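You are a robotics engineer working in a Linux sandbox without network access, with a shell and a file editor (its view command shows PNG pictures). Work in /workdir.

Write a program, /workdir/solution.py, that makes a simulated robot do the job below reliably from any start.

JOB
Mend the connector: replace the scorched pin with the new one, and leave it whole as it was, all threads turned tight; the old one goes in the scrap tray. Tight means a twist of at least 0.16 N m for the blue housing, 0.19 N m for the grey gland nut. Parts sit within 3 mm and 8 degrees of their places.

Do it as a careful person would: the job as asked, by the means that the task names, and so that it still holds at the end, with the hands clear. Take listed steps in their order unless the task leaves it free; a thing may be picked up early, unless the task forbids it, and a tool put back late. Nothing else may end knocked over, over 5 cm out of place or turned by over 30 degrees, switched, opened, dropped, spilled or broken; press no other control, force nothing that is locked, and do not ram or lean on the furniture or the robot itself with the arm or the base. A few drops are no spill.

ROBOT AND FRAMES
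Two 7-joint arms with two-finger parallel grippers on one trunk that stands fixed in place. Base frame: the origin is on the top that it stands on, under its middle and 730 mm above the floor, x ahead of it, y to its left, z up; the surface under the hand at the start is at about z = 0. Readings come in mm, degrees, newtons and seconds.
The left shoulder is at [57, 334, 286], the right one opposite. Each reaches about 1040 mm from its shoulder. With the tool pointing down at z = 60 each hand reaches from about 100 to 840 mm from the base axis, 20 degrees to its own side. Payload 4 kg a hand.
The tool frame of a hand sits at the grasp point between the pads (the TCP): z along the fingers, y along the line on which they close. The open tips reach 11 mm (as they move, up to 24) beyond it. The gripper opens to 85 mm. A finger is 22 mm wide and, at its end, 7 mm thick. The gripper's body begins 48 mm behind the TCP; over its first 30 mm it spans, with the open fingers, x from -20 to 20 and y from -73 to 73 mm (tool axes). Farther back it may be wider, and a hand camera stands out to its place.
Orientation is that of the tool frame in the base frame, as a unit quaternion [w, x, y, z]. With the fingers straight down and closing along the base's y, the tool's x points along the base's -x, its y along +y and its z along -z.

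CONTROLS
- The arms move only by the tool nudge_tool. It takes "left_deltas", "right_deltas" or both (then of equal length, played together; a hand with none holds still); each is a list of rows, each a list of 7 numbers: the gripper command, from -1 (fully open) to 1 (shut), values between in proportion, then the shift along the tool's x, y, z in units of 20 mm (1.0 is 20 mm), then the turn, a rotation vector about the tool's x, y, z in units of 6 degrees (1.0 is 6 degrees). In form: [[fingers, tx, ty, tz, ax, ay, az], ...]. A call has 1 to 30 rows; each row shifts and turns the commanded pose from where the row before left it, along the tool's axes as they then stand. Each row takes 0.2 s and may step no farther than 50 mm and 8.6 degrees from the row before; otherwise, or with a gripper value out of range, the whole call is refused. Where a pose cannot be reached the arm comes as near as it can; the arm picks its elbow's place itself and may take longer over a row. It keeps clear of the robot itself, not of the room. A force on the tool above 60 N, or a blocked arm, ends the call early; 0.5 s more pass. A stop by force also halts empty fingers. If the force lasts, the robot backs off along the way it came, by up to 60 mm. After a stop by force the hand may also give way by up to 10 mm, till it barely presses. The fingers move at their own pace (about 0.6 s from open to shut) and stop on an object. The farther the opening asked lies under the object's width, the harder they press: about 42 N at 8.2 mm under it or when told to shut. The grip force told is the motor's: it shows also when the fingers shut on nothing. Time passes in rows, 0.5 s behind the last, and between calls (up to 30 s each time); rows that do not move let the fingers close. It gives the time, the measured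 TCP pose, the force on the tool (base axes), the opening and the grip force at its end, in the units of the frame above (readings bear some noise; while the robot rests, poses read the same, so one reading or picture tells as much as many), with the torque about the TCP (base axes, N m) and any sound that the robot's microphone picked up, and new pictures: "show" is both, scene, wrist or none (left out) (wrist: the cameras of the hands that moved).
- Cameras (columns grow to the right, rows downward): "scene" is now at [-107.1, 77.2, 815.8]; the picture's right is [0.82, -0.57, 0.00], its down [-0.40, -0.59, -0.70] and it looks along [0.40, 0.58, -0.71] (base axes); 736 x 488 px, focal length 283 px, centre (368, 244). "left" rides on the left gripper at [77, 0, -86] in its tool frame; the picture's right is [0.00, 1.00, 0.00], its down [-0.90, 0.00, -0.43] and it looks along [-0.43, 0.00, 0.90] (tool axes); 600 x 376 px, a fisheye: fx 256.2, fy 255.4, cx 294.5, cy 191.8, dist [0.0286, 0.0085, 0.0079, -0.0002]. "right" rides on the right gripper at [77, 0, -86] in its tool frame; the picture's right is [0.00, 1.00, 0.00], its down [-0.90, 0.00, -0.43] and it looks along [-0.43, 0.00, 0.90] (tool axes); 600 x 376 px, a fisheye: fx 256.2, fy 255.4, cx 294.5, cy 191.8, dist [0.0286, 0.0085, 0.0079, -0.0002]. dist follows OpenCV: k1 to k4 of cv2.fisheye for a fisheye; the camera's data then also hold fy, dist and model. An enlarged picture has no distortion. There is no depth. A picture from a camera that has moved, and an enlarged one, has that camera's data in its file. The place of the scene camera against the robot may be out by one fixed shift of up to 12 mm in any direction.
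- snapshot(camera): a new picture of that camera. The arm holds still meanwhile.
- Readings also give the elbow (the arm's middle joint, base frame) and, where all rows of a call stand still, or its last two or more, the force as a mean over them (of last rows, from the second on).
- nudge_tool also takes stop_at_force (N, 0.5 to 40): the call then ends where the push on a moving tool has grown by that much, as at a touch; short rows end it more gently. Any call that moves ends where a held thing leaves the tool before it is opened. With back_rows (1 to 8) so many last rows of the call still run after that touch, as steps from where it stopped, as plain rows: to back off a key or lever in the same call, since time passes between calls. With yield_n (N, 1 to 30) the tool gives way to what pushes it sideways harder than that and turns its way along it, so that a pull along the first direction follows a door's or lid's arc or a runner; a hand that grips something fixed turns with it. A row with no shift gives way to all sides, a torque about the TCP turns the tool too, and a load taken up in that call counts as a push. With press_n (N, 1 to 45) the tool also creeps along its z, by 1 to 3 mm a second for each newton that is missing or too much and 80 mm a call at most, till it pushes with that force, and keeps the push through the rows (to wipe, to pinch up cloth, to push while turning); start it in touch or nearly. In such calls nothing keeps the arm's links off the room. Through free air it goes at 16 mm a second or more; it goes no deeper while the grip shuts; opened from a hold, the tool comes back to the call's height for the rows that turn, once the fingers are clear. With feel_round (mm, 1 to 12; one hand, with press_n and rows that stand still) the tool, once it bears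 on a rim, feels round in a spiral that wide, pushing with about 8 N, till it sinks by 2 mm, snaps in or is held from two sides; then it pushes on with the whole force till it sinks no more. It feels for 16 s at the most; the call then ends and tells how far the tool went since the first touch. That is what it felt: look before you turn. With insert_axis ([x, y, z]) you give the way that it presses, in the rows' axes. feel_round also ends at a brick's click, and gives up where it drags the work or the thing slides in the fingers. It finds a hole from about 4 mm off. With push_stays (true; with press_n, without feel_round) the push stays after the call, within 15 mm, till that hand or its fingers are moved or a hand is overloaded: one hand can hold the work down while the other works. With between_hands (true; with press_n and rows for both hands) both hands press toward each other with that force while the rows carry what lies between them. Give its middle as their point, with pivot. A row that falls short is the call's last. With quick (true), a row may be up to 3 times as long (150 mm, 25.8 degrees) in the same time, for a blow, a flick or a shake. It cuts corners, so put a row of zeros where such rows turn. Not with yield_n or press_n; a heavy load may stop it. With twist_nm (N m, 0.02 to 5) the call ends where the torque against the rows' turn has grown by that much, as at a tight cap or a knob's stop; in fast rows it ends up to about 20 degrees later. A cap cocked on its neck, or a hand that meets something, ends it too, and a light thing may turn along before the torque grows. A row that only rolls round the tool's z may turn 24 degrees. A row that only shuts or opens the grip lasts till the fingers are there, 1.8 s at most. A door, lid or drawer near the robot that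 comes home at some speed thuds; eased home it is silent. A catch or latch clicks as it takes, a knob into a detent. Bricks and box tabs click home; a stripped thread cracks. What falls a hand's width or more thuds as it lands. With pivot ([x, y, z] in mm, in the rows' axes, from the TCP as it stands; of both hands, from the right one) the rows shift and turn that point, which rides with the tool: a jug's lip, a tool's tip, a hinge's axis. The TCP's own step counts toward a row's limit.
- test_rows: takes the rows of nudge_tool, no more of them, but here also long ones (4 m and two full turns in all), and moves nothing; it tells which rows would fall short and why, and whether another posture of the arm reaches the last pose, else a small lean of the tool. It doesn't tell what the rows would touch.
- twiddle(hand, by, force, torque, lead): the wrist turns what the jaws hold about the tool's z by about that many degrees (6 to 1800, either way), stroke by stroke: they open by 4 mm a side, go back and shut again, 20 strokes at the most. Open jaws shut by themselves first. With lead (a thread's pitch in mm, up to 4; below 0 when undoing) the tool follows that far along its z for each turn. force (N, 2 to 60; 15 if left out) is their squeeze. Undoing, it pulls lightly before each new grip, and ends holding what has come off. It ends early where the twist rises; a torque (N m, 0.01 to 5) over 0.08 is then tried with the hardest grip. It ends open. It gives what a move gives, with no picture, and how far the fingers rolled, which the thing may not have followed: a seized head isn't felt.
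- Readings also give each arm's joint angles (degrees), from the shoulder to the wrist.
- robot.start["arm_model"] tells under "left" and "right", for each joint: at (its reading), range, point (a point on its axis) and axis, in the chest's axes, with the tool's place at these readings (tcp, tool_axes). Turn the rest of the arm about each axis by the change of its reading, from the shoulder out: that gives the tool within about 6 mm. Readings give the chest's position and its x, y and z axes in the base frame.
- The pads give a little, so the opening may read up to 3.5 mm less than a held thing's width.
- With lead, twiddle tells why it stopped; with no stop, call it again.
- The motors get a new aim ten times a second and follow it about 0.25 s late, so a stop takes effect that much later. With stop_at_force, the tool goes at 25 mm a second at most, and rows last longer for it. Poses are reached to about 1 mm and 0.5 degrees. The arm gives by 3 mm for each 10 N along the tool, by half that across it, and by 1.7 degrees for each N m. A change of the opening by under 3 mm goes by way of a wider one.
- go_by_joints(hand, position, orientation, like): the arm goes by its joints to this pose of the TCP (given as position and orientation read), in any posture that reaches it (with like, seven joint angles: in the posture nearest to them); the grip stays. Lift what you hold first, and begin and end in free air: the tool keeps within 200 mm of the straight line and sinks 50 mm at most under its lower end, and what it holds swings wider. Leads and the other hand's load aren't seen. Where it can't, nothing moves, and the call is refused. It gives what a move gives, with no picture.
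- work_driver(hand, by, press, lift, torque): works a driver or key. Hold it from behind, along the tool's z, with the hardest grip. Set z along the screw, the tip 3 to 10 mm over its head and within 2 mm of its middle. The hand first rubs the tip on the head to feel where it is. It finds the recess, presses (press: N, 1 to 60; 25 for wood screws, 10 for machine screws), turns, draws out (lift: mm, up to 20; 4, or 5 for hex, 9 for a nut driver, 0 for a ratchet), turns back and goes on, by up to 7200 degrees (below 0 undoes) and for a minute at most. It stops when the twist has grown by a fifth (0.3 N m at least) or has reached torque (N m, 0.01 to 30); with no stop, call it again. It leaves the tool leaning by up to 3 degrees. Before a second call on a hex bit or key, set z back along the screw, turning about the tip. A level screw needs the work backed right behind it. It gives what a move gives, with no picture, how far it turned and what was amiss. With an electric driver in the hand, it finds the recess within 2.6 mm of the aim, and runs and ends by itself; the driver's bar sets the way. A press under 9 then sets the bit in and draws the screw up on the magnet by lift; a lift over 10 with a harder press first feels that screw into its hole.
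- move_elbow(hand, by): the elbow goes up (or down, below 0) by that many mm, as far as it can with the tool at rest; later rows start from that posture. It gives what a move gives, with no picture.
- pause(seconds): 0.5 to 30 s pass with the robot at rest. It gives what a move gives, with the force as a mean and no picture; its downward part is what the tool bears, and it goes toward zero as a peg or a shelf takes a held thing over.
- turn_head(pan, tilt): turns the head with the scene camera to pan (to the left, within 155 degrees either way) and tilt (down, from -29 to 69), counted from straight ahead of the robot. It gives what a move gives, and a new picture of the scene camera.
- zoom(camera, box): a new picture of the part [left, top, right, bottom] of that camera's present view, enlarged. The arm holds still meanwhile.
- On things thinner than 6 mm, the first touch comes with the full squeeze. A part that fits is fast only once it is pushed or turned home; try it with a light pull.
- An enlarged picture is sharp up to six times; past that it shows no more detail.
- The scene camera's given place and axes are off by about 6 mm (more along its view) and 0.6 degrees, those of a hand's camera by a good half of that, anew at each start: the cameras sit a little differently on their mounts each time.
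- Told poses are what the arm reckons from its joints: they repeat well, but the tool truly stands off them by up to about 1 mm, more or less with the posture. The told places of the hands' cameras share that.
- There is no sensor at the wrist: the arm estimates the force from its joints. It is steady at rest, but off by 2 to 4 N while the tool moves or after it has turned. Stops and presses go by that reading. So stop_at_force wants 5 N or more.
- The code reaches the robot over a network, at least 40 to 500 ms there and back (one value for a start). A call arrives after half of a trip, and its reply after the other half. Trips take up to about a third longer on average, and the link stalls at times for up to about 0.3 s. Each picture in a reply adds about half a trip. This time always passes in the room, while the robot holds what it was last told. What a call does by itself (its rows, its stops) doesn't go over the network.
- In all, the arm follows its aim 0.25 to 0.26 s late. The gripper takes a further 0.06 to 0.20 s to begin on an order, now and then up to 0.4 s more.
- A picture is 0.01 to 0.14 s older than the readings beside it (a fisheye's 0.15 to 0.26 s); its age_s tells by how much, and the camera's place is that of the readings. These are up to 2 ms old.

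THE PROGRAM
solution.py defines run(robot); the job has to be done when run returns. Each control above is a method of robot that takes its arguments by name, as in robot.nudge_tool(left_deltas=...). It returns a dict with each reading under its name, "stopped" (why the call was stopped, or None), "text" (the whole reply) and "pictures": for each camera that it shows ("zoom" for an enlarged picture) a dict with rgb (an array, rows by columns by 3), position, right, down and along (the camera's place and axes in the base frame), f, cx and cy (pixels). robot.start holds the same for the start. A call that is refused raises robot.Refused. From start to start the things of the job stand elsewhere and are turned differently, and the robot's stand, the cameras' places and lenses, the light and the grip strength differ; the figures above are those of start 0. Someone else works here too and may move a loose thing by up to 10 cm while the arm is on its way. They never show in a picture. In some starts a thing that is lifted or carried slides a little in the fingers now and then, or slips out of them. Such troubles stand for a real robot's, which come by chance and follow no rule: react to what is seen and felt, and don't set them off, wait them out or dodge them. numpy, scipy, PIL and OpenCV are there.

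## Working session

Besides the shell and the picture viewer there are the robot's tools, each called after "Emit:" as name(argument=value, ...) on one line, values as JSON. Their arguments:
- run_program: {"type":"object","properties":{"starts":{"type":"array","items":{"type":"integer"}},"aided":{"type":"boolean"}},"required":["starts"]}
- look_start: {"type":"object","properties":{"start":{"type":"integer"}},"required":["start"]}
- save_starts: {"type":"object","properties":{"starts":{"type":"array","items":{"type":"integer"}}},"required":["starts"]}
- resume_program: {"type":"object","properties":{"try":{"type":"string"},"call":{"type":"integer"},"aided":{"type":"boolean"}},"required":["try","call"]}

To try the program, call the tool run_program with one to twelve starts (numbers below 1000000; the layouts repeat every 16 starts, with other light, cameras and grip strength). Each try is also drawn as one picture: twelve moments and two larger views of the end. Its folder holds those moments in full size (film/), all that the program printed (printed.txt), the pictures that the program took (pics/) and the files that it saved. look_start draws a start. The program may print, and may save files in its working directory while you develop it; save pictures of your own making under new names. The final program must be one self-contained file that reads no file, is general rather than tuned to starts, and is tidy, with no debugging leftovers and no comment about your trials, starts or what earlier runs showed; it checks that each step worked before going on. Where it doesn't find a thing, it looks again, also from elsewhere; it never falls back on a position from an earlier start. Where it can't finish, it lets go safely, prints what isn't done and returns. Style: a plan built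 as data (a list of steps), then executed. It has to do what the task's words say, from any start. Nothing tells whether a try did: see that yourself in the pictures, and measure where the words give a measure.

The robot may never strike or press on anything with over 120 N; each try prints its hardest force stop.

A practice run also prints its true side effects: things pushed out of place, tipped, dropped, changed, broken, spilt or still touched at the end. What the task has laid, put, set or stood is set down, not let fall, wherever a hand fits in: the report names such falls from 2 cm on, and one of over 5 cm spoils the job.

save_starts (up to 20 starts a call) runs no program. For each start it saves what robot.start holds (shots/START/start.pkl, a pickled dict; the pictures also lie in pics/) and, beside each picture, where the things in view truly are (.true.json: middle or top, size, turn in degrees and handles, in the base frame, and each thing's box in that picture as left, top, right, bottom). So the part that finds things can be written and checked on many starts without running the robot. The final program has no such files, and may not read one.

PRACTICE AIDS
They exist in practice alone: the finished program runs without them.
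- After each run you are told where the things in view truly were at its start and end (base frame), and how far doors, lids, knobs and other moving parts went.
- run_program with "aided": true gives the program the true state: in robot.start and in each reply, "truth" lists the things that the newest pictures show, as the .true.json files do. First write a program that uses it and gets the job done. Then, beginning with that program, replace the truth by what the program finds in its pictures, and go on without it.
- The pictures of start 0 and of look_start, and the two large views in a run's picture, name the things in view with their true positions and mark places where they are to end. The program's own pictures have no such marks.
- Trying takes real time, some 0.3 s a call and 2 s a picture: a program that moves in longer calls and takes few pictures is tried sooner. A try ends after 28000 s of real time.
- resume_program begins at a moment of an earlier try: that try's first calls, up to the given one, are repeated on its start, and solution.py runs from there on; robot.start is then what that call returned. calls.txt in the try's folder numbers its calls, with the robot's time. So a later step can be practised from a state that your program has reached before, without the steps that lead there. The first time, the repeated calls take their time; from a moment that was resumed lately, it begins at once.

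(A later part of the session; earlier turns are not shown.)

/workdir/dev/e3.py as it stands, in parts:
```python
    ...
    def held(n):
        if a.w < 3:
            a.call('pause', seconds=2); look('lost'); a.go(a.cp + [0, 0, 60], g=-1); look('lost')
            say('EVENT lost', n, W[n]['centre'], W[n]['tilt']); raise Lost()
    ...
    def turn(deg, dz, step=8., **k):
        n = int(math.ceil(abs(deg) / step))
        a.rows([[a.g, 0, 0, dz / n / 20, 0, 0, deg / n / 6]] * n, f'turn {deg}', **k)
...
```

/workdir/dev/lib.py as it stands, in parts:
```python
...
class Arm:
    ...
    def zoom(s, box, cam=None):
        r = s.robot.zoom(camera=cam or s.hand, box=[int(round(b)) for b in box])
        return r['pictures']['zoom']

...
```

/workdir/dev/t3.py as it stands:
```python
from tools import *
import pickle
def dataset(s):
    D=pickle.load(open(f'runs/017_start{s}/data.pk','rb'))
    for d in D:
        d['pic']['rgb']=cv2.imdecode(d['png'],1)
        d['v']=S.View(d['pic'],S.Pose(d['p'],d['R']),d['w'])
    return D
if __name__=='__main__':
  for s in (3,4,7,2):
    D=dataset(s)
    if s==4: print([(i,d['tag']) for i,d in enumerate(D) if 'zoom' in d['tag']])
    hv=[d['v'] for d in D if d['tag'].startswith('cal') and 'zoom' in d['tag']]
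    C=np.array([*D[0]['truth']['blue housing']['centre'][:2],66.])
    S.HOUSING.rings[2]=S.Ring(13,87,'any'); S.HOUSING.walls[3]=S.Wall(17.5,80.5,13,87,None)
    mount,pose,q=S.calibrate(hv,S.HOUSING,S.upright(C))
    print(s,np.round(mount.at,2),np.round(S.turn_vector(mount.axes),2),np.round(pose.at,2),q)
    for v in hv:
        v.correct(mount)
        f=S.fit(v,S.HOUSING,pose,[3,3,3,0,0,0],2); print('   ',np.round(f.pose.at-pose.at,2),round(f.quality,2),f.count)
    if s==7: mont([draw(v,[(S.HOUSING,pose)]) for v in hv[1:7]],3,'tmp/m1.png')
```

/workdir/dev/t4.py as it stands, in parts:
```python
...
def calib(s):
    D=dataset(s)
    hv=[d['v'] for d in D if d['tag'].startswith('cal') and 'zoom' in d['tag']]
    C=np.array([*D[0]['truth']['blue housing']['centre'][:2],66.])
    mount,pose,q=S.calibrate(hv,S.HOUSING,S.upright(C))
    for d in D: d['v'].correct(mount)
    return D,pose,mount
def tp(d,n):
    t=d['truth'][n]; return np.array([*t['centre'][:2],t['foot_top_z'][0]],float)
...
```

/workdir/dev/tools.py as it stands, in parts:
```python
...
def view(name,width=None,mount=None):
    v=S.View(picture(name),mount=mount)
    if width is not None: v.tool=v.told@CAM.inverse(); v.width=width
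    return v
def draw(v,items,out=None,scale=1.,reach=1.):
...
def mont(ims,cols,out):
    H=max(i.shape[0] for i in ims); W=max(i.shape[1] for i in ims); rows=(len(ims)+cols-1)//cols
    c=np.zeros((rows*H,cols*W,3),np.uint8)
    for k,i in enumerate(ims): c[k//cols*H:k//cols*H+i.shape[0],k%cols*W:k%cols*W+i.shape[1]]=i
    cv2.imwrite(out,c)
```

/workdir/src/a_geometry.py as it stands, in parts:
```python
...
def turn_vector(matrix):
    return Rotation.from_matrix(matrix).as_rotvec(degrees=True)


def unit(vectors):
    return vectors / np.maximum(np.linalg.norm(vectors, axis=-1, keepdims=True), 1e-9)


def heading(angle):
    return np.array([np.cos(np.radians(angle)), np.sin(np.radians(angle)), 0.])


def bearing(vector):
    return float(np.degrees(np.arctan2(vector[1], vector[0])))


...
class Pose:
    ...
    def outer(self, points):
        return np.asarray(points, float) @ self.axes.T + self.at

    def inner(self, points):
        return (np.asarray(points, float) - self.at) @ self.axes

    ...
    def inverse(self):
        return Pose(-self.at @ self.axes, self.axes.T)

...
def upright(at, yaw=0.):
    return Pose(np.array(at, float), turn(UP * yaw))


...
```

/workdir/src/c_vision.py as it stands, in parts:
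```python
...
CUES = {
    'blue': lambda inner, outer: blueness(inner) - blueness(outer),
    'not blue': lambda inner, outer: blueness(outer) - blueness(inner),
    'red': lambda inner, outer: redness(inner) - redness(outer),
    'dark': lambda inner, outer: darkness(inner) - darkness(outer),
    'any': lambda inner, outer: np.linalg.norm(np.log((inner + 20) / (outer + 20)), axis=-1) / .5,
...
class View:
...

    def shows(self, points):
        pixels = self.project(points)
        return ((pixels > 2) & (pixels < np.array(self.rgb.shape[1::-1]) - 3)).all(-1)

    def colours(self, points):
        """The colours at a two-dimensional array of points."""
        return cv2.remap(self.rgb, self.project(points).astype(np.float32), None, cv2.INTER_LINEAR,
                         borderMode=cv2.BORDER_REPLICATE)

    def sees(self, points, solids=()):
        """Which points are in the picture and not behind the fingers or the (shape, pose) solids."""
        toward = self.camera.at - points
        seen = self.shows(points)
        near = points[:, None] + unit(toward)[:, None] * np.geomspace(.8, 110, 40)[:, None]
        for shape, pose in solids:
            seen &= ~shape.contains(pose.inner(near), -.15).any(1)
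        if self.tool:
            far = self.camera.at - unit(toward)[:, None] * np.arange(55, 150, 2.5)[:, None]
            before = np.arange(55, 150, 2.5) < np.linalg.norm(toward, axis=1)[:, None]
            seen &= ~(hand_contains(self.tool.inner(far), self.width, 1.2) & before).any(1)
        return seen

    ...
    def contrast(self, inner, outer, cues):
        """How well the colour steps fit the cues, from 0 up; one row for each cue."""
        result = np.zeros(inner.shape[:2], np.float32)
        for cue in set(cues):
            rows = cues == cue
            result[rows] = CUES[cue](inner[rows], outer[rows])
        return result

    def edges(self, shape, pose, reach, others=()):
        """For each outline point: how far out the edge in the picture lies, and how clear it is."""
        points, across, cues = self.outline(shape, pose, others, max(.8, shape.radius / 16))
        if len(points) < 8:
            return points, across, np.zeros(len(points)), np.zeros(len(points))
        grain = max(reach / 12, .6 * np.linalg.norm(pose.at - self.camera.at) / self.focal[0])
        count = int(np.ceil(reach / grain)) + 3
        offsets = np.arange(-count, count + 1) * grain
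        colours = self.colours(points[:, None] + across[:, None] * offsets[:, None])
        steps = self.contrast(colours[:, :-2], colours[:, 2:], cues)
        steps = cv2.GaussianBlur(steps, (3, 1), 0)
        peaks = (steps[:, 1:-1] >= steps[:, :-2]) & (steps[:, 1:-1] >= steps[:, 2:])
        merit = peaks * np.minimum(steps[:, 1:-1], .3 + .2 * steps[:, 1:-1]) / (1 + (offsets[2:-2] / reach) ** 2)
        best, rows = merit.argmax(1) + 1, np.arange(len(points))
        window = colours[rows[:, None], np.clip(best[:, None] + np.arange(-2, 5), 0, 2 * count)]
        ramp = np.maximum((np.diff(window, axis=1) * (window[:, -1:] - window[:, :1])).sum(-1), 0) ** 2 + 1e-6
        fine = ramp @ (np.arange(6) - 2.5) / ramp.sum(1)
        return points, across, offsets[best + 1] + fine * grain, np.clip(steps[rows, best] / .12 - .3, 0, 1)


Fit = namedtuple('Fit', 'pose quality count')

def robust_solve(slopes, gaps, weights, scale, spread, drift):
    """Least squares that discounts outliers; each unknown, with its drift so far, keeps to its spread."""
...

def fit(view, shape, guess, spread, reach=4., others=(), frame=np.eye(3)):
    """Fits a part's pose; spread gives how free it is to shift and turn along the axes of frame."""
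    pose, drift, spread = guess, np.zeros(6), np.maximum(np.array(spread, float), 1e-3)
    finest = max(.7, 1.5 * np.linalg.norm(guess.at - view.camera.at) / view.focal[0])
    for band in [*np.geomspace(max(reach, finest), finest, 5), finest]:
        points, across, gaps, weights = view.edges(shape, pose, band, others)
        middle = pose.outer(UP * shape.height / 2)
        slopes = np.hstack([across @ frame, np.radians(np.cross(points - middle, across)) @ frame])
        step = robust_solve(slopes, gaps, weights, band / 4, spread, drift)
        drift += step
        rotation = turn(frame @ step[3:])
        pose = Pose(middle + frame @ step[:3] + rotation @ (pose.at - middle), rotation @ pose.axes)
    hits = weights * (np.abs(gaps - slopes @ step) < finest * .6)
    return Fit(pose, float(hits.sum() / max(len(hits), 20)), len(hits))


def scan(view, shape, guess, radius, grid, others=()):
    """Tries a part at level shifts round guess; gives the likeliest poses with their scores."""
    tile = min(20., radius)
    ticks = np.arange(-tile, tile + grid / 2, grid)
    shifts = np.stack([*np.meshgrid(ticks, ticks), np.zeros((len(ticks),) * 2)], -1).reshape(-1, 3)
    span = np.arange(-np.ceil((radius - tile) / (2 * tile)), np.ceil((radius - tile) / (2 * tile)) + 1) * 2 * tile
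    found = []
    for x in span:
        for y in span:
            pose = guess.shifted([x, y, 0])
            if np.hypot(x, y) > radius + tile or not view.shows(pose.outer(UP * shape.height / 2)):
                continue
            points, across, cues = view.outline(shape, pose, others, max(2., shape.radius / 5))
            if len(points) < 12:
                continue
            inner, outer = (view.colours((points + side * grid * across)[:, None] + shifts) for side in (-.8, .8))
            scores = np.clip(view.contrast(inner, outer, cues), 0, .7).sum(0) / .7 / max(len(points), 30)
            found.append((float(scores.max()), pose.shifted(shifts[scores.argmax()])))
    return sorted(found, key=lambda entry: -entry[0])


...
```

View /workdir/tmp/m1.png

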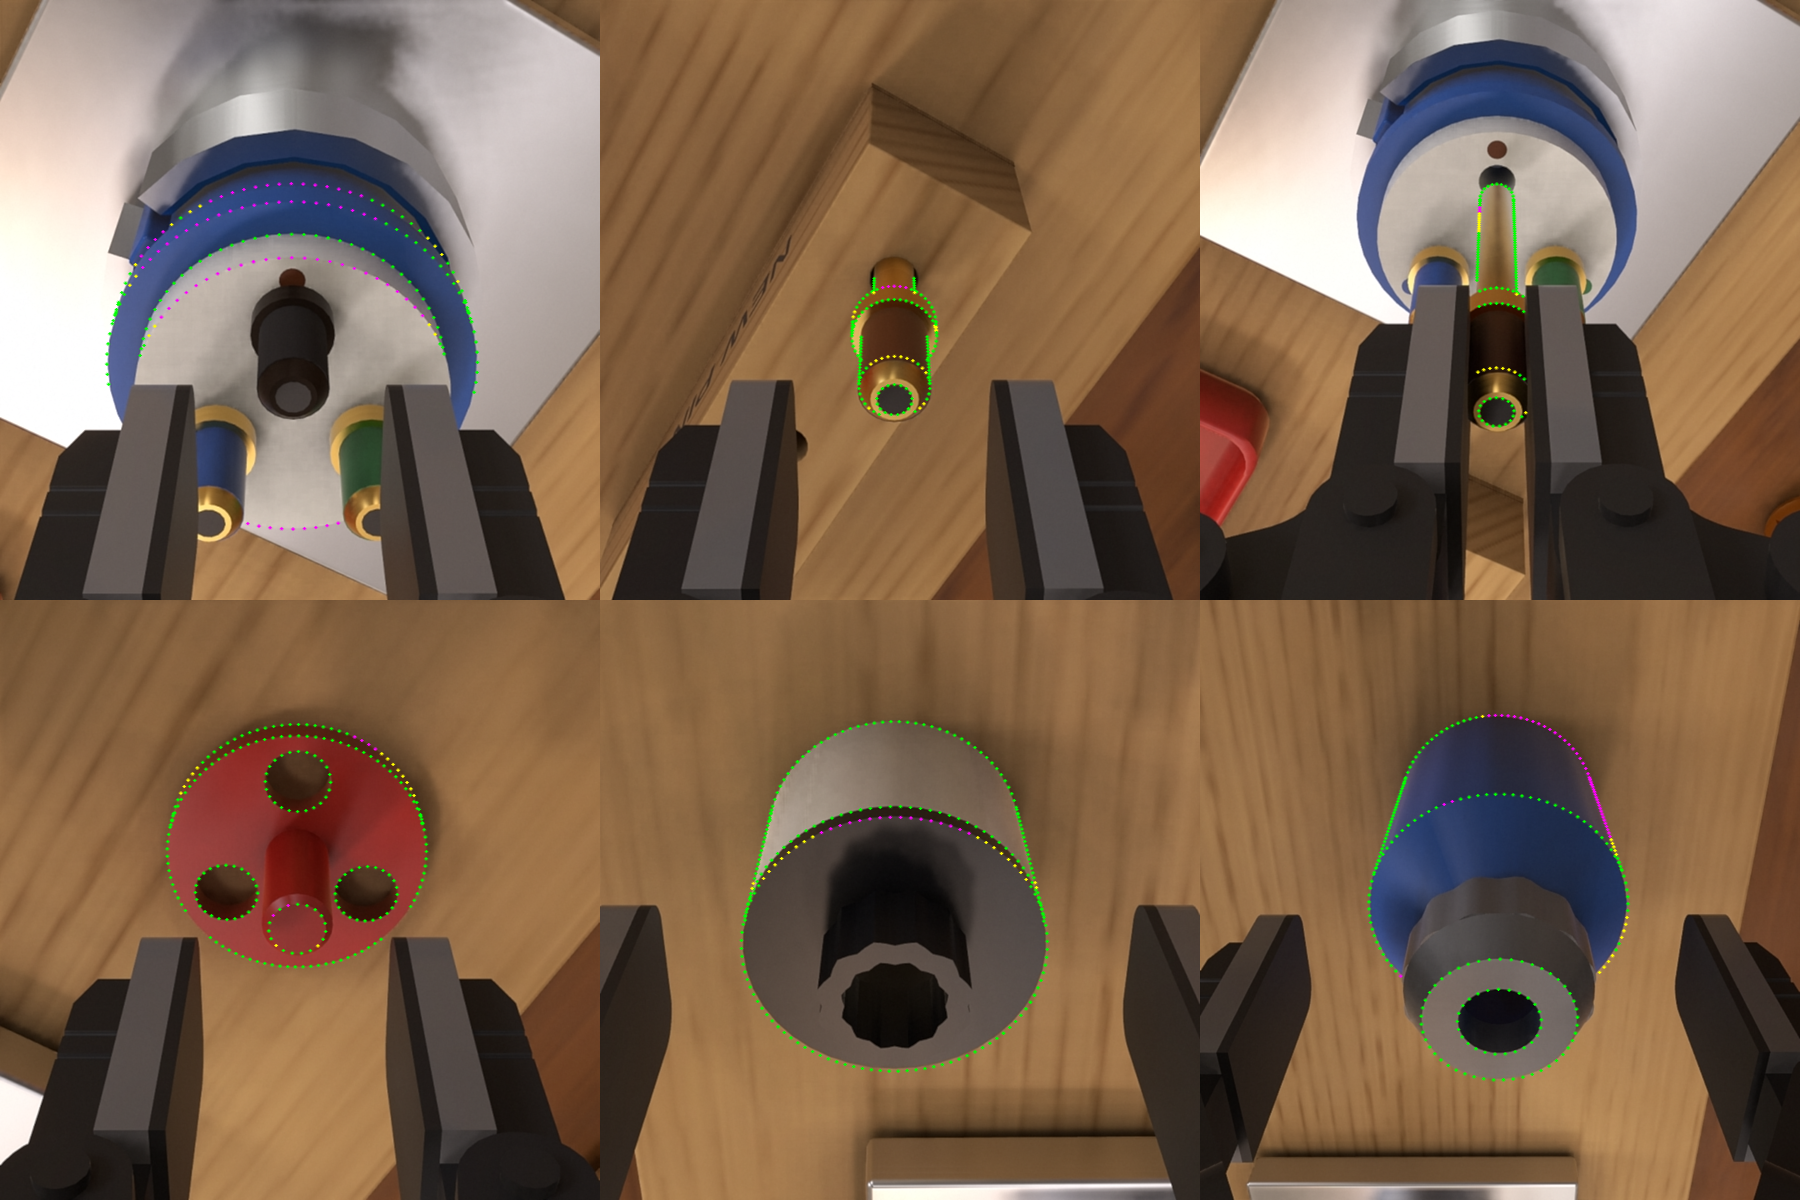

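```bash
cd /workdir && cat > src/b_shapes.py <<'E'
# ---------------------------------------------------------------- the parts

Wall = namedtuple('Wall', 'r0 z0 r1 z1 cue x y', defaults=(0., 0.))
Ring = namedtuple('Ring', 'r z cue x y', defaults=(0., 0.))


@dataclass
class Shape:
    """Turned parts, z up from the foot. A cue names the colour step that is seen at an edge."""
    walls: list
    rings: list

    def __add__(self, other):
        return Shape(self.walls + other.walls, self.rings + other.rings)

    def moved(self, by):
        x, y, z = by
        return Shape([w._replace(x=w.x + x, y=w.y + y, z0=w.z0 + z, z1=w.z1 + z) for w in self.walls],
                     [r._replace(x=r.x + x, y=r.y + y, z=r.z + z) for r in self.rings])

    @property
    def height(self):
        return max(wall.z1 for wall in self.walls)

    @property
    def radius(self):
        return max(wall.r0 + np.hypot(wall.x, wall.y) for wall in self.walls)

    def skin(self):
        """Points all over the walls."""
        circle = np.array([heading(angle) for angle in range(0, 360, 15)])
        return np.vstack([circle * np.interp(z, [w.z0, w.z1], [w.r0, w.r1]) + [w.x, w.y, z]
                          for w in self.walls for z in np.linspace(w.z0, w.z1, 2 + int((w.z1 - w.z0) / 8))])

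    def contains(self, points):
        inside, z = np.zeros(points.shape[:-1], bool), points[..., 2]
        for w in self.walls:
            r = np.hypot(points[..., 0] - w.x, points[..., 1] - w.y)
            inside |= (z >= w.z0) & (z <= w.z1) & (r < np.interp(z, [w.z0, w.z1], [w.r0, w.r1]) - .15)
        return inside

    def outline(self, eye, spacing):
        """Points on the edges as seen from eye, with their tangents, outward normals and cues."""
        pieces = []
        for ring in self.rings:
            angles = np.linspace(0, 2 * np.pi, max(12, int(2 * np.pi * ring.r / spacing)), endpoint=False)
            out = np.stack([np.cos(angles), np.sin(angles), 0 * angles], -1)
            pieces.append((out * ring.r + [ring.x, ring.y, ring.z], np.cross(UP, out), out, ring.cue))
        for w in self.walls:
            sight, slope = eye - [w.x, w.y, w.z0], (w.r1 - w.r0) / (w.z1 - w.z0)
            grazing = (w.r0 + slope * sight[2]) / max(np.hypot(sight[0], sight[1]), 1e-6)
            if w.cue is None or abs(grazing) > .95:
                continue
            count = max(2, int((w.z1 - w.z0) * np.hypot(*unit(sight)[:2]) / spacing))
            rise = (np.arange(count)[:, None] + .5) / count * (w.z1 - w.z0)
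            for side in (-1, 1):
                out = heading(bearing(sight) + side * np.degrees(np.arccos(grazing)))
                points = out * (w.r0 + slope * rise) + UP * rise + [w.x, w.y, w.z0]
                pieces.append((points, 0 * points + unit(UP + slope * out), 0 * points + out, w.cue))
        points, tangents, normals = (np.vstack([piece[i] for piece in pieces]) for i in range(3))
        return points, tangents, normals, np.concatenate([[piece[3]] * len(piece[0]) for piece in pieces])


def pin_shape(metal, sleeve, top):
    return Shape(
        [Wall(3, 2, 3, 42, metal), Wall(5.8, 42, 5.8, 46, metal), Wall(4.55, 46, 4.55, 60, sleeve),
         Wall(4.55, 60, 3, 62, None)],
        [Ring(3, 2, metal), Ring(5.8, 42, metal), Ring(5.8, 46, 'any'), Ring(4.55, 60, 'any'), Ring(2.2, 62, top)])


PIN_PLACES = [13 * heading(angle) for angle in (0, 120, 240)]
ANY_PIN = pin_shape('any', 'any', 'any')
NEW_PIN = pin_shape('any', 'dark', 'dark')
OLD_PIN = pin_shape('dark', 'dark', 'any')
HOUSING = Shape(
    [Wall(27.25, 0, 27.25, 54, 'blue'), Wall(27.25, 54, 15, 68, 'blue'),
     Wall(17.3, 68, 17.3, 80.5, None), Wall(17.3, 80.5, 13, 87, None)],
    [Ring(27.25, 0, 'blue'), Ring(27.25, 54, 'blue'), Ring(13, 87, 'any'), Ring(6.9, 87, 'dark')])
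LINER = Shape(
    [Wall(20.9, 0, 20.9, 30, 'any'), Wall(20.9, 30, 20.9, 33, 'dark'), Wall(9.8, 33, 9.8, 45, None)],
    [Ring(20.9, 0, 'any'), Ring(20.9, 30, 'dark'), Ring(20.9, 33, 'dark')])
KEEPER = Shape(
    [Wall(20.45, 0, 20.45, 5, 'red'), Wall(5, 5, 5, 26, None), Wall(5, 26, 4, 27, None)],
    [Ring(20.45, 0, 'red'), Ring(20.45, 5, 'red'), Ring(4, 27, 'any')]
    + [Ring(5.05, 5, 'any', x, y) for x, y, _ in PIN_PLACES])
# The holder with the shroud and its white insert; heights count from the board's top.
SHROUD = Shape(
    [Wall(32, 10, 32, 36, None), Wall(25, 36, 25, 49, None), Wall(27.9, 49, 27.9, 56, 'blue'),
     Wall(23, 56, 23, 64, None)],
    [Ring(27.9, 56, 'blue'), Ring(23, 56, 'not blue'), Ring(23, 64, 'not blue')])
EMPTY_HOLE = Shape([], [Ring(3.4, 64, 'dark')]).moved(PIN_PLACES[0])

E
python3 - <<'E'
s=open('src/c_vision.py').read()
s=s.replace("shape.contains(pose.inner(near), -.15)","shape.contains(pose.inner(near))")
s=s.replace("""        steps = self.contrast(colours[:, :-2], colours[:, 2:], cues)
        steps = cv2.GaussianBlur(steps, (3, 1), 0)
""","""        inner, outer = colours[:, :-2], colours[:, 2:]
        steps = np.maximum(self.contrast(inner, outer, cues), np.minimum(CUES['any'](inner, outer), .15))
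        steps = cv2.GaussianBlur(steps + .05 * CUES['any'](inner, outer), (3, 1), 0)
""")
old=s[s.index("def fit(view"):s.index("def scan(")]
new='''def fit(view, shape, guess, spread, reach=3., others=(), frame=np.eye(3)):
    """Fits a part's pose; spread gives how free it is to shift and turn along the axes of frame."""
    pose, drift, spread = guess, np.zeros(6), np.maximum(np.array(spread, float), 1e-3)
    finest = max(.7, 1.5 * view.pixel_size(guess.at))
    for band in [*np.geomspace(max(reach, finest), finest, 5), finest]:
        points, across, gaps, weights = view.edges(shape, pose, band, others)
        middle = pose.outer(UP * shape.height / 2)
        slopes = np.hstack([across @ frame, np.radians(np.cross(points - middle, across)) @ frame])
        step = robust_solve(slopes, gaps, weights, band / 4, spread, drift)
        drift += step
        rotation = turn(frame @ step[3:])
        pose = Pose(middle + frame @ step[:3] + rotation @ (pose.at - middle), rotation @ pose.axes)
    hits = weights * (np.abs(gaps - slopes @ step) < finest * .5)
    return Fit(pose, float(hits.sum() / max(len(hits), 40)))


'''
s=s.replace(old,new).replace("'pose quality count'","'pose quality'")
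s=s.replace(".6 * np.linalg.norm(pose.at - self.camera.at) / self.focal[0])",".6 * self.pixel_size(pose.at))")
s=s.replace("    def shows(self, points):","""    def pixel_size(self, point):
        return np.linalg.norm(point - self.camera.at) / self.focal[0]

    def shows(self, points):""")
open('src/c_vision.py','w').write(s)
E
cat > dev/t5.py <<'E'
from t4 import *
names={'blue housing':S.HOUSING,'white liner':S.LINER,'red pin keeper':S.KEEPER,'scorched pin':S.OLD_PIN,'new pin':S.NEW_PIN}
ims=[]
for s in (4,7,2):
    D,pose,mount=calib(s); print(s,np.round(pose.at,2),np.round(mount.at,2))
    cur=None
    for i,d in enumerate(D):
        if 'zoom' not in d['tag']: continue
        v=d['v']; tag=d['tag'][:-5]
        if tag.startswith('gripped'):
            cur=tag[8:]; sh=names[cur]
            P=tp(d,cur)+[0,0,pose.at[2]-66]
            if cur in('white liner','red pin keeper','scorched pin') and i<75: P[:2]=v.tool.at[:2]
            f=S.fit(v,sh,S.upright(P,75),[1,1,.3,0,0,2*(sh is S.KEEPER)],2.5); held=v.tool.inverse()@f.pose
            print(cur,np.round(held.at,1),round(f.quality,2))
        if tag=='released': cur=None
        if cur and tag in('lifted','carried','above','tray') or tag.startswith('gripped'):
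            f=S.fit(v,sh,v.tool@held,[3,.5,4,.5,4,3*(sh is S.KEEPER)],2.5,frame=v.tool.axes); h=v.tool.inverse()@f.pose
            t=d['truth'][cur]
            print('    ',tag[:7].ljust(8),np.round(h.at-held.at,2),np.round(S.turn_vector(h.axes@held.axes.T),2),round(f.quality,2))
            if s==2 and tag=='above' and i>80 or s==2 and tag=='carried' and 'pin' in cur[-3:]: ims.append(draw(v,[(sh,f.pose)]))
mont(ims,3,'tmp/m1.png')
E
python3 dev/t5.py
```

```text
4 [400.88 548.15  65.9 ] [-1.87 -2.25  3.56]
blue housing [ 1.   0.7 58.1] 0.87
     gripped  [ 0.57  0.14 -0.12] [-0.11  0.25 -0.  ] 0.89
     lifted   [-2.17 -1.02  1.03] [ 0.35 -0.48 -0.  ] 0.92
     carried  [-1.79 -0.67  0.28] [ 0.27 -0.76 -0.  ] 0.94
     above    [-1.92 -1.01  0.55] [ 0.3  -0.62 -0.  ] 0.95
white liner [ 0.5  0.7 29.5] 0.87
     gripped  [0.   0.07 0.01] [-0.21  0.03  0.  ] 0.88
     lifted   [ 0.23 -0.11  0.5 ] [-0.21  0.03  0.  ] 0.91
     carried  [-0.03 -0.28  0.17] [-0.17  0.02  0.  ] 0.93
     above    [-0.15 -0.2  -0.02] [-0.2   0.12  0.  ] 0.93
red pin keeper [-0.2  1.1 42.3] 0.91
     gripped  [ 0.24  0.04 -0.63] [-0.18 -0.2  -0.16] 0.9
     lifted   [ 0.43  0.02 -0.35] [-0.17 -0.27 -0.1 ] 0.96
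     carried  [ 0.41 -0.12 -0.53] [-0.13 -0.25 -0.15] 0.95
     above    [ 1.14  0.12 -1.05] [-0.16 -0.2  -0.12] 0.92
scorched pin [ 0.9  0.6 72. ] 0.49
     gripped  [ 0.05  0.06 -0.92] [-0.03 -0.66  0.  ] 0.51
     lifted   [ 0.46  0.23 -0.37] [ 0.09 -0.27 -0.  ] 0.92
     carried  [ 0.59 -0.09 -0.7 ] [ 0.05 -0.2   0.  ] 0.99
     tray     [-0.78 -1.47  0.12] [ 0.05 -0.17 -0.  ] 0.93
new pin [ 0.3  1.2 71.9] 0.56
     gripped  [ 0.23 -0.   -0.19] [ 0.01  0.08 -0.  ] 0.58
     lifted   [ 0.28 -0.27 -0.34] [-0.07 -0.31 -0.  ] 0.93
     carried  [ 0.02  0.01 -0.92] [-0.05 -0.37  0.  ] 0.97
     above    [ 0.5  -0.05 -0.47] [-0.02 -0.24 -0.  ] 0.9
red pin keeper [ 0.7  1.  41.9] 0.96
     gripped  [ 0.17  0.01 -0.51] [-0.03 -0.34 -0.06] 0.96
     lifted   [ 0.51 -0.37  0.05] [ 0.01 -0.3  -0.18] 0.95
     above    [ 0.35  0.34 -0.49] [-0.08 -0.16 -0.13] 0.94
white liner [ 0.6  0.5 29.9] 0.9
     gripped  [-0.04  0.    0.03] [-0.   -0.06 -0.  ] 0.9
     lifted   [0.07 0.27 0.12] [-0.02 -0.07 -0.  ] 0.9
     carried  [ 0.13  0.04 -0.17] [-0.02 -0.03  0.  ] 0.9
     above    [ 0.09  0.09 -0.18] [ 0.02  0.12 -0.  ] 0.9
blue housing [ 0.9  0.4 58.5] 0.93
     gripped  [-0.26  0.11 -0.08] [-0.1  -0.27  0.  ] 0.97
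     lifted   [-0.34 -0.01  0.58] [-0.07 -0.31  0.  ] 0.95
     above    [0.09 0.23 0.15] [-0.01 -0.09  0.  ] 0.95
7 [399.33 548.34  65.17] [ 0.24  0.44 -2.69]
blue housing [-0.4 -0.5 58.6] 0.8
     gripped  [ 0.18 -0.32  0.38] [0.19 0.39 0.  ] 0.84
     lifted   [0.4  0.56 1.82] [0.35 0.12 0.  ] 0.9
     carried  [0.24 0.61 1.36] [ 0.26 -0.12 -0.  ] 0.91
     above    [0.6  0.67 0.9 ] [ 0.2  -0.16 -0.  ] 0.94
white liner [-0.6 -0.6 29.7] 0.88
     gripped  [0.01 0.01 0.11] [-0.03  0.16  0.  ] 0.88
     lifted   [-0.31 -0.25  0.29] [-0.02  0.16  0.  ] 0.89
     carried  [-0.19  0.14 -0.12] [0.06 0.18 0.  ] 0.9
     above    [ 0.25 -0.05 -0.05] [-0.01  0.15  0.  ] 0.92
red pin keeper [-0.1 -0.4 42.5] 0.91
     gripped  [ 0.09 -0.01 -0.25] [ 0.02 -0.08  0.03] 0.92
     lifted   [ 0.06  0.18 -0.05] [ 0.02 -0.03  0.01] 0.95
     carried  [ 0.09 -0.09 -0.65] [ 0.05 -0.16  0.13] 0.96
     above    [ 0.08 -0.04 -0.4 ] [ 0.05 -0.13  0.15] 0.97
scorched pin [ 0.1 -0.2 72.2] 0.53
     gripped  [ 0.04 -0.01 -0.35] [ 0.01 -0.23  0.  ] 0.52
     lifted   [-0.02 -0.18 -0.25] [ 0.08 -0.24 -0.  ] 0.99
     carried  [-0.1  -0.3  -0.35] [ 0.07 -0.19 -0.  ] 0.98
     tray     [-0.36  0.13 -0.79] [ 0.03 -0.08 -0.  ] 0.94
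new pin [-0.3 -0.6 71.9] 0.64
     gripped  [ 0.04 -0.17 -0.02] [0.19 0.02 0.  ] 0.63
     lifted   [-0.17 -0.33  0.22] [ 0.3  -0.11 -0.  ] 0.95
     carried  [-0.04  0.14 -0.41] [ 0.24 -0.17 -0.  ] 0.93
     above    [-0.02 -0.23  0.09] [ 0.25 -0.03  0.  ] 0.93
red pin keeper [-0.1 -0.5 42.8] 0.96
     gripped  [ 0.15 -0.01 -0.41] [ 0.03 -0.14 -0.02] 0.97
     lifted   [-0.17  0.06  0.22] [ 0.05 -0.41 -0.01] 0.94
     above    [ 0.09 -0.12 -0.22] [ 0.01 -0.09 -0.1 ] 0.94
white liner [-0.2 -0.3 30.4] 0.92
     gripped  [-0.01 -0.    0.06] [-0.    0.08 -0.  ] 0.92
     lifted   [-0.18 -0.21 -0.22] [-0.01  0.11 -0.  ] 0.9
     carried  [-0.22 -0.2   0.02] [-0.01  0.07  0.  ] 0.89
     above    [-0.37 -0.11 -0.09] [-0.1   0.08  0.  ] 0.92
blue housing [ 0.2 -0.6 59.2] 0.89
     gripped  [-0.34 -0.15  0.11] [ 0.13 -0.21 -0.  ] 0.91
     lifted   [-0.37 -0.08  0.24] [ 0.07 -0.29  0.  ] 0.93
     above    [-0.11  0.18 -0.3 ] [ 0.07 -0.03  0.  ] 0.92
2 [399.37 618.14  65.39] [-0.9   0.86 -2.8 ]
blue housing [-0.5  0.5 58.4] 0.85
     gripped  [-0.34 -0.07  0.01] [ 0.05 -0.27 -0.  ] 0.86
     lifted   [ 0.84 -0.86  0.  ] [ 0.01 -0.22  0.  ] 0.87
     carried  [ 0.6  -1.06 -0.03] [ 0.   -0.34  0.  ] 0.86
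     above    [ 0.74 -1.02  0.85] [ 0.04 -0.31 -0.  ] 0.9
white liner [-0.7 -0.1 29.1] 0.91
     gripped  [ 0.1  -0.03 -0.02] [0.09 0.2  0.  ] 0.92
     lifted   [ 0.09  0.45 -0.13] [0.08 0.16 0.  ] 0.87
     carried  [-0.1   0.32  0.07] [0.1  0.15 0.  ] 0.91
     above    [-0.24  0.38 -0.01] [0.07 0.17 0.  ] 0.89
red pin keeper [-0.8  0.4 42.8] 0.91
     gripped  [ 0.18  0.02 -0.34] [-0.16  0.26 -0.09] 0.93
     lifted   [-0.03 -0.39 -0.39] [-0.07 -0.02  0.01] 0.95
     carried  [ 1.16 -0.01 -0.52] [-0.13 -0.65  0.36] 0.93
     above    [ 0.22 -0.13 -0.35] [-0.15 -0.06  0.17] 0.98
scorched pin [-1.1  0.2 72.8] 0.54
     gripped  [ 0.18 -0.03  0.2 ] [0.07 0.35 0.  ] 0.55
     lifted   [-0.51 -0.05  0.29] [ 0.33 -0.1  -0.  ] 0.97
     carried  [ 0.47 -0.05  0.08] [ 0.28 -0.03  0.  ] 0.99
     tray     [0.59 0.38 0.95] [0.28 0.12 0.  ] 0.94
new pin [-0.5 -0.4 72.2] 0.59
     gripped  [-0.08 -0.02 -0.15] [ 0.03 -0.18  0.  ] 0.57
     lifted   [-0.39  0.13 -0.21] [ 0.41 -0.19 -0.  ] 0.98
     carried  [-0.48 -0.19  0.34] [ 0.3  -0.09 -0.  ] 0.9
     above    [-0.09 -0.13  0.02] [ 0.26 -0.    0.  ] 0.84
red pin keeper [-0.6 -0.1 43.3] 0.96
     gripped  [ 0.04 -0.   -0.16] [ 0.08 -0.14  0.  ] 0.97
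     lifted   [ 0.01  0.02 -0.7 ] [ 0.04 -0.4  -0.03] 0.96
     above    [ 0.07 -0.05 -0.31] [ 0.1  -0.11 -0.07] 0.92
white liner [-0.4  0.3 30. ] 0.93
     gripped  [-0.01  0.    0.13] [0.04 0.16 0.  ] 0.94
     lifted   [0.06 0.03 0.41] [ 0.04 -0.02 -0.  ] 0.91
     carried  [ 0.4   0.11 -0.31] [0.01 0.18 0.  ] 0.92
     above    [ 0.13  0.09 -0.04] [0.   0.26 0.  ] 0.89
blue housing [-0.6  0.3 59.1] 0.84
     gripped  [-0.32 -0.17  0.25] [ 0.17 -0.11 -0.  ] 0.92
     lifted   [-0.45 -0.69 -0.  ] [ 0.05 -0.35  0.  ] 0.88
     above    [-0.47  0.11  0.05] [ 0.12 -0.16 -0.  ] 0.9
```

```bash
cd /workdir && grep -h -A1 "twiddle" runs/01[2345]*/log.txt | cut -c1-420 | tail -12; cat > solution.py <<'E'
def run(robot):
    r = robot.test_rows(left_deltas=[[-1, 0, 0, 2, 0, 0, 0], [-1, 0, 0, 0, 0, 0, 10]])
    print(list(r), repr(r['text']))
    r = robot.test_rows(left_deltas=[[-1, 0, 0, 2, 0, 0, 0], [-1, -60, 0, 0, 0, 0, 0], [-1, 0, 0, 0, 0, 0, 10]])
    print(repr(r['text']), r['stopped'])
    r = robot.zoom(camera='left', box=[0, 0, 200, 200]); print(list(r), {k: v for k, v in r['pictures']['zoom'].items() if k != 'rgb'})
    r = robot.snapshot(camera='left'); print(list(r))
    r = robot.turn_head(pan=20, tilt=40); print(list(r))
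    r = robot.nudge_tool(left_deltas=[[-1, 0, 0, 0, 0, 0, 0]]); print(repr(r['text']))
E
```

```text
--
[twiddle] t=94.3 p=[399.0, 548.1, 132.5] yaw=-85.2 tilt=[0.4 0.1] f=[2.9, -4.5, -0.8] mz=-0.1 w=68.5 gf=0.1 j7=-39.8 STOP
     >> fingers rolled: -758.0 | strokes: 7 | stopped: the twist at the wrist rose to the torque asked for
--
[twiddle] t=81.3 p=[399.2, 547.6, 134.3] yaw=75.2 tilt=[-0.9  0.8] f=[-1.8, -2.6, 2.1] mz=0.05 w=54.9 gf=40.3 j7=-172.0 STOP
     >> fingers rolled: -750.0 | strokes: 5 | stopped: it has come off its thread and is still held
--
[twiddle] t=392.4 p=[401.3, 548.5, 152.6] yaw=170.5 tilt=[ 0. -0.] f=[0.3, 0.9, 1.1] mz=-0.02 w=0.0 gf=33.1 j7=30.4 STOP
     >> fingers rolled: 230.0 | strokes: 3 | stopped: the grip shut on nothing
--
[twiddle] t=396.3 p=[401.0, 548.4, 158.9] yaw=170.5 tilt=[ 0. -0.] f=[-1.3, 0.6, -2.1] mz=-0.17 w=0.0 gf=32.6 j7=30.7 STOP
     >> fingers rolled: 0.0 | strokes: 0 | stopped: the jaws are shut, and hold nothing
```

Emit:
run_program(starts=[1], aided=true)

```text
start 1: the program ran to its end; ended at 3 s after 6 calls; force stops 0; side effects: none; picture: runs/018_start1/film.png
truly, at the start (base frame, mm): new pin middle [354.0, 424.0, 43.0], turned -135.0 degrees; black cord clamp middle [400.0, 548.0, 119.0], turned -135.0 degrees; blue shroud middle [399.0, 548.0, 49.0], turned -135.0 degrees; blue housing middle [400.0, 548.0, 105.0], turned -135.0 degrees; grey gland nut middle [400.0, 548.0, 143.0], turned -135.0 degrees; scrap top [251.0, 470.0, 14.0], turned -135.0 degrees; steel holder middle [400.0, 548.0, 28.0], turned -135.0 degrees; repair work board middle [400.0, 548.0, 20.0], turned -135.0 degrees; scrap tray middle [251.0, 470.0, 21.0], turned -135.0 degrees; black skirt ring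 middle [509.0, 431.0, 14.0], turned -135.0 degrees; brass lamp shell middle [460.0, 382.0, 13.0], turned -135.0 degrees; blue switch module middle [417.0, 332.0, 13.0], turned -135.0 degrees; switch bar leaflet middle [513.0, -103.0, 133.0], turned -135.0 degrees; grey back box middle [346.0, 64.0, 13.0], turned -135.0 degrees; white outlet module middle [375.0, 290.0, 11.0], turned -135.0 degrees; black skirt ring middle [562.0, 378.0, 14.0], turned -135.0 degrees
truly, at the end (base frame, mm): new pin middle [354.0, 424.0, 43.0], turned -135.0 degrees; black cord clamp middle [400.0, 548.0, 119.0], turned -135.0 degrees; blue shroud middle [399.0, 548.0, 49.0], turned -135.0 degrees; blue housing middle [400.0, 548.0, 105.0], turned -135.0 degrees; grey gland nut middle [400.0, 548.0, 143.0], turned -135.0 degrees; scrap top [251.0, 470.0, 14.0], turned -135.0 degrees; steel holder middle [400.0, 548.0, 28.0], turned -135.0 degrees; repair work board middle [400.0, 548.0, 20.0], turned -135.0 degrees; scrap tray middle [251.0, 470.0, 21.0], turned -135.0 degrees; black skirt ring middle [509.0, 431.0, 14.0], turned -135.0 degrees; brass lamp shell middle [460.0, 382.0, 13.0], turned -135.0 degrees; blue switch module middle [417.0, 332.0, 13.0], turned -135.0 degrees; switch bar leaflet middle [513.0, -103.0, 133.0], turned -135.0 degrees; grey back box middle [346.0, 64.0, 13.0], turned -135.0 degrees; white outlet module middle [375.0, 290.0, 11.0], turned -135.0 degrees; black skirt ring middle [562.0, 378.0, 14.0], turned -135.0 degrees
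['stopped', 'text', 'every row is in reach', 'truth', 'pictures'] 'every row is in reach'
'left hand would fall short: row 2, 3 (row 2: joint 4, 6 at its end (1 is at the shoulder); short by 881.0 mm and 0.0 degrees; no clear posture reaches the last pose from here)' None
['stopped', 'text', '1.07 times; it has an f, cx and cy of its own', 'truth', 'pictures'] {'position': array([296.3, 492. , 444. ]), 'right': array([ 6.e-04,  1.e+00, -4.e-04]), 'down': array([ 9.032e-01, -4.000e-04,  4.294e-01]), 'along': array([ 4.294e-01, -7.000e-04, -9.032e-01]), 'f': 273.0, 'cx': 585.3, 'cy': 585.3, 'age_s': 0.175}
['stopped', 'text', 'taken', 'truth', 'pictures']
['stopped', 'text', 'clock', 'left_position', 'left_orientation', 'left_force', 'left_moment', 'left_width', 'left_grasp_force', 'left_joint angles', 'left_elbow', 'right_position', 'right_orientation', 'right_force', 'right_moment', 'right_width', 'right_grasp_force', 'right_joint angles', 'right_elbow', 'chest position', 'chest axes', 'head pan, tilt', 'truth', 'pictures']
"clock: 2.8\nleft_position: [373.6, 492.4, 357.8]\nleft_orientation: [0.0, 0.0, 1.0, 0.0]\nleft_force: [0.3, 0.4, -0.6]\nleft_mean force: [0.32, 0.58, -0.48]\nleft_moment: [-0.06, 0.12, -0.13]\nleft_width: 85.2\nleft_grasp_force: 0.1\nleft_joint angles: [-1.3, 5.4, 29.5, 92.0, -2.7, 83.3, -149.0]\nleft_elbow: [103.1, 337.0, 704.1]\nright_position: [370.3, 66.0, 406.2]\nright_orientation: [0.0, 0.0, 1.0, 0.0]\nright_force: [0.0, 0.7, 0.2]\nright_mean force: [-0.02, 0.73, 0.24]\nright_moment: [-0.14, -0.02, -0.07]\nright_width: 85.2\nright_grasp_force: 0.0\nright_joint angles: [51.8, 27.4, 0.1, 52.2, -0.1, 100.4, 128.3]\nright_elbow: [184.0, -181.0, 659.0]\nleft joints allow a turn about the tool's z of: [320.0, -30.0]\nchest position: [0.3, 0.1, 286.0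]\nchest axes: [[1.0, 0.0, 0.0], [0.0, 1.0, 0.0], [0.0, 0.0, 1.0]]\nhead pan, tilt: [20.0, 40.0]"
```

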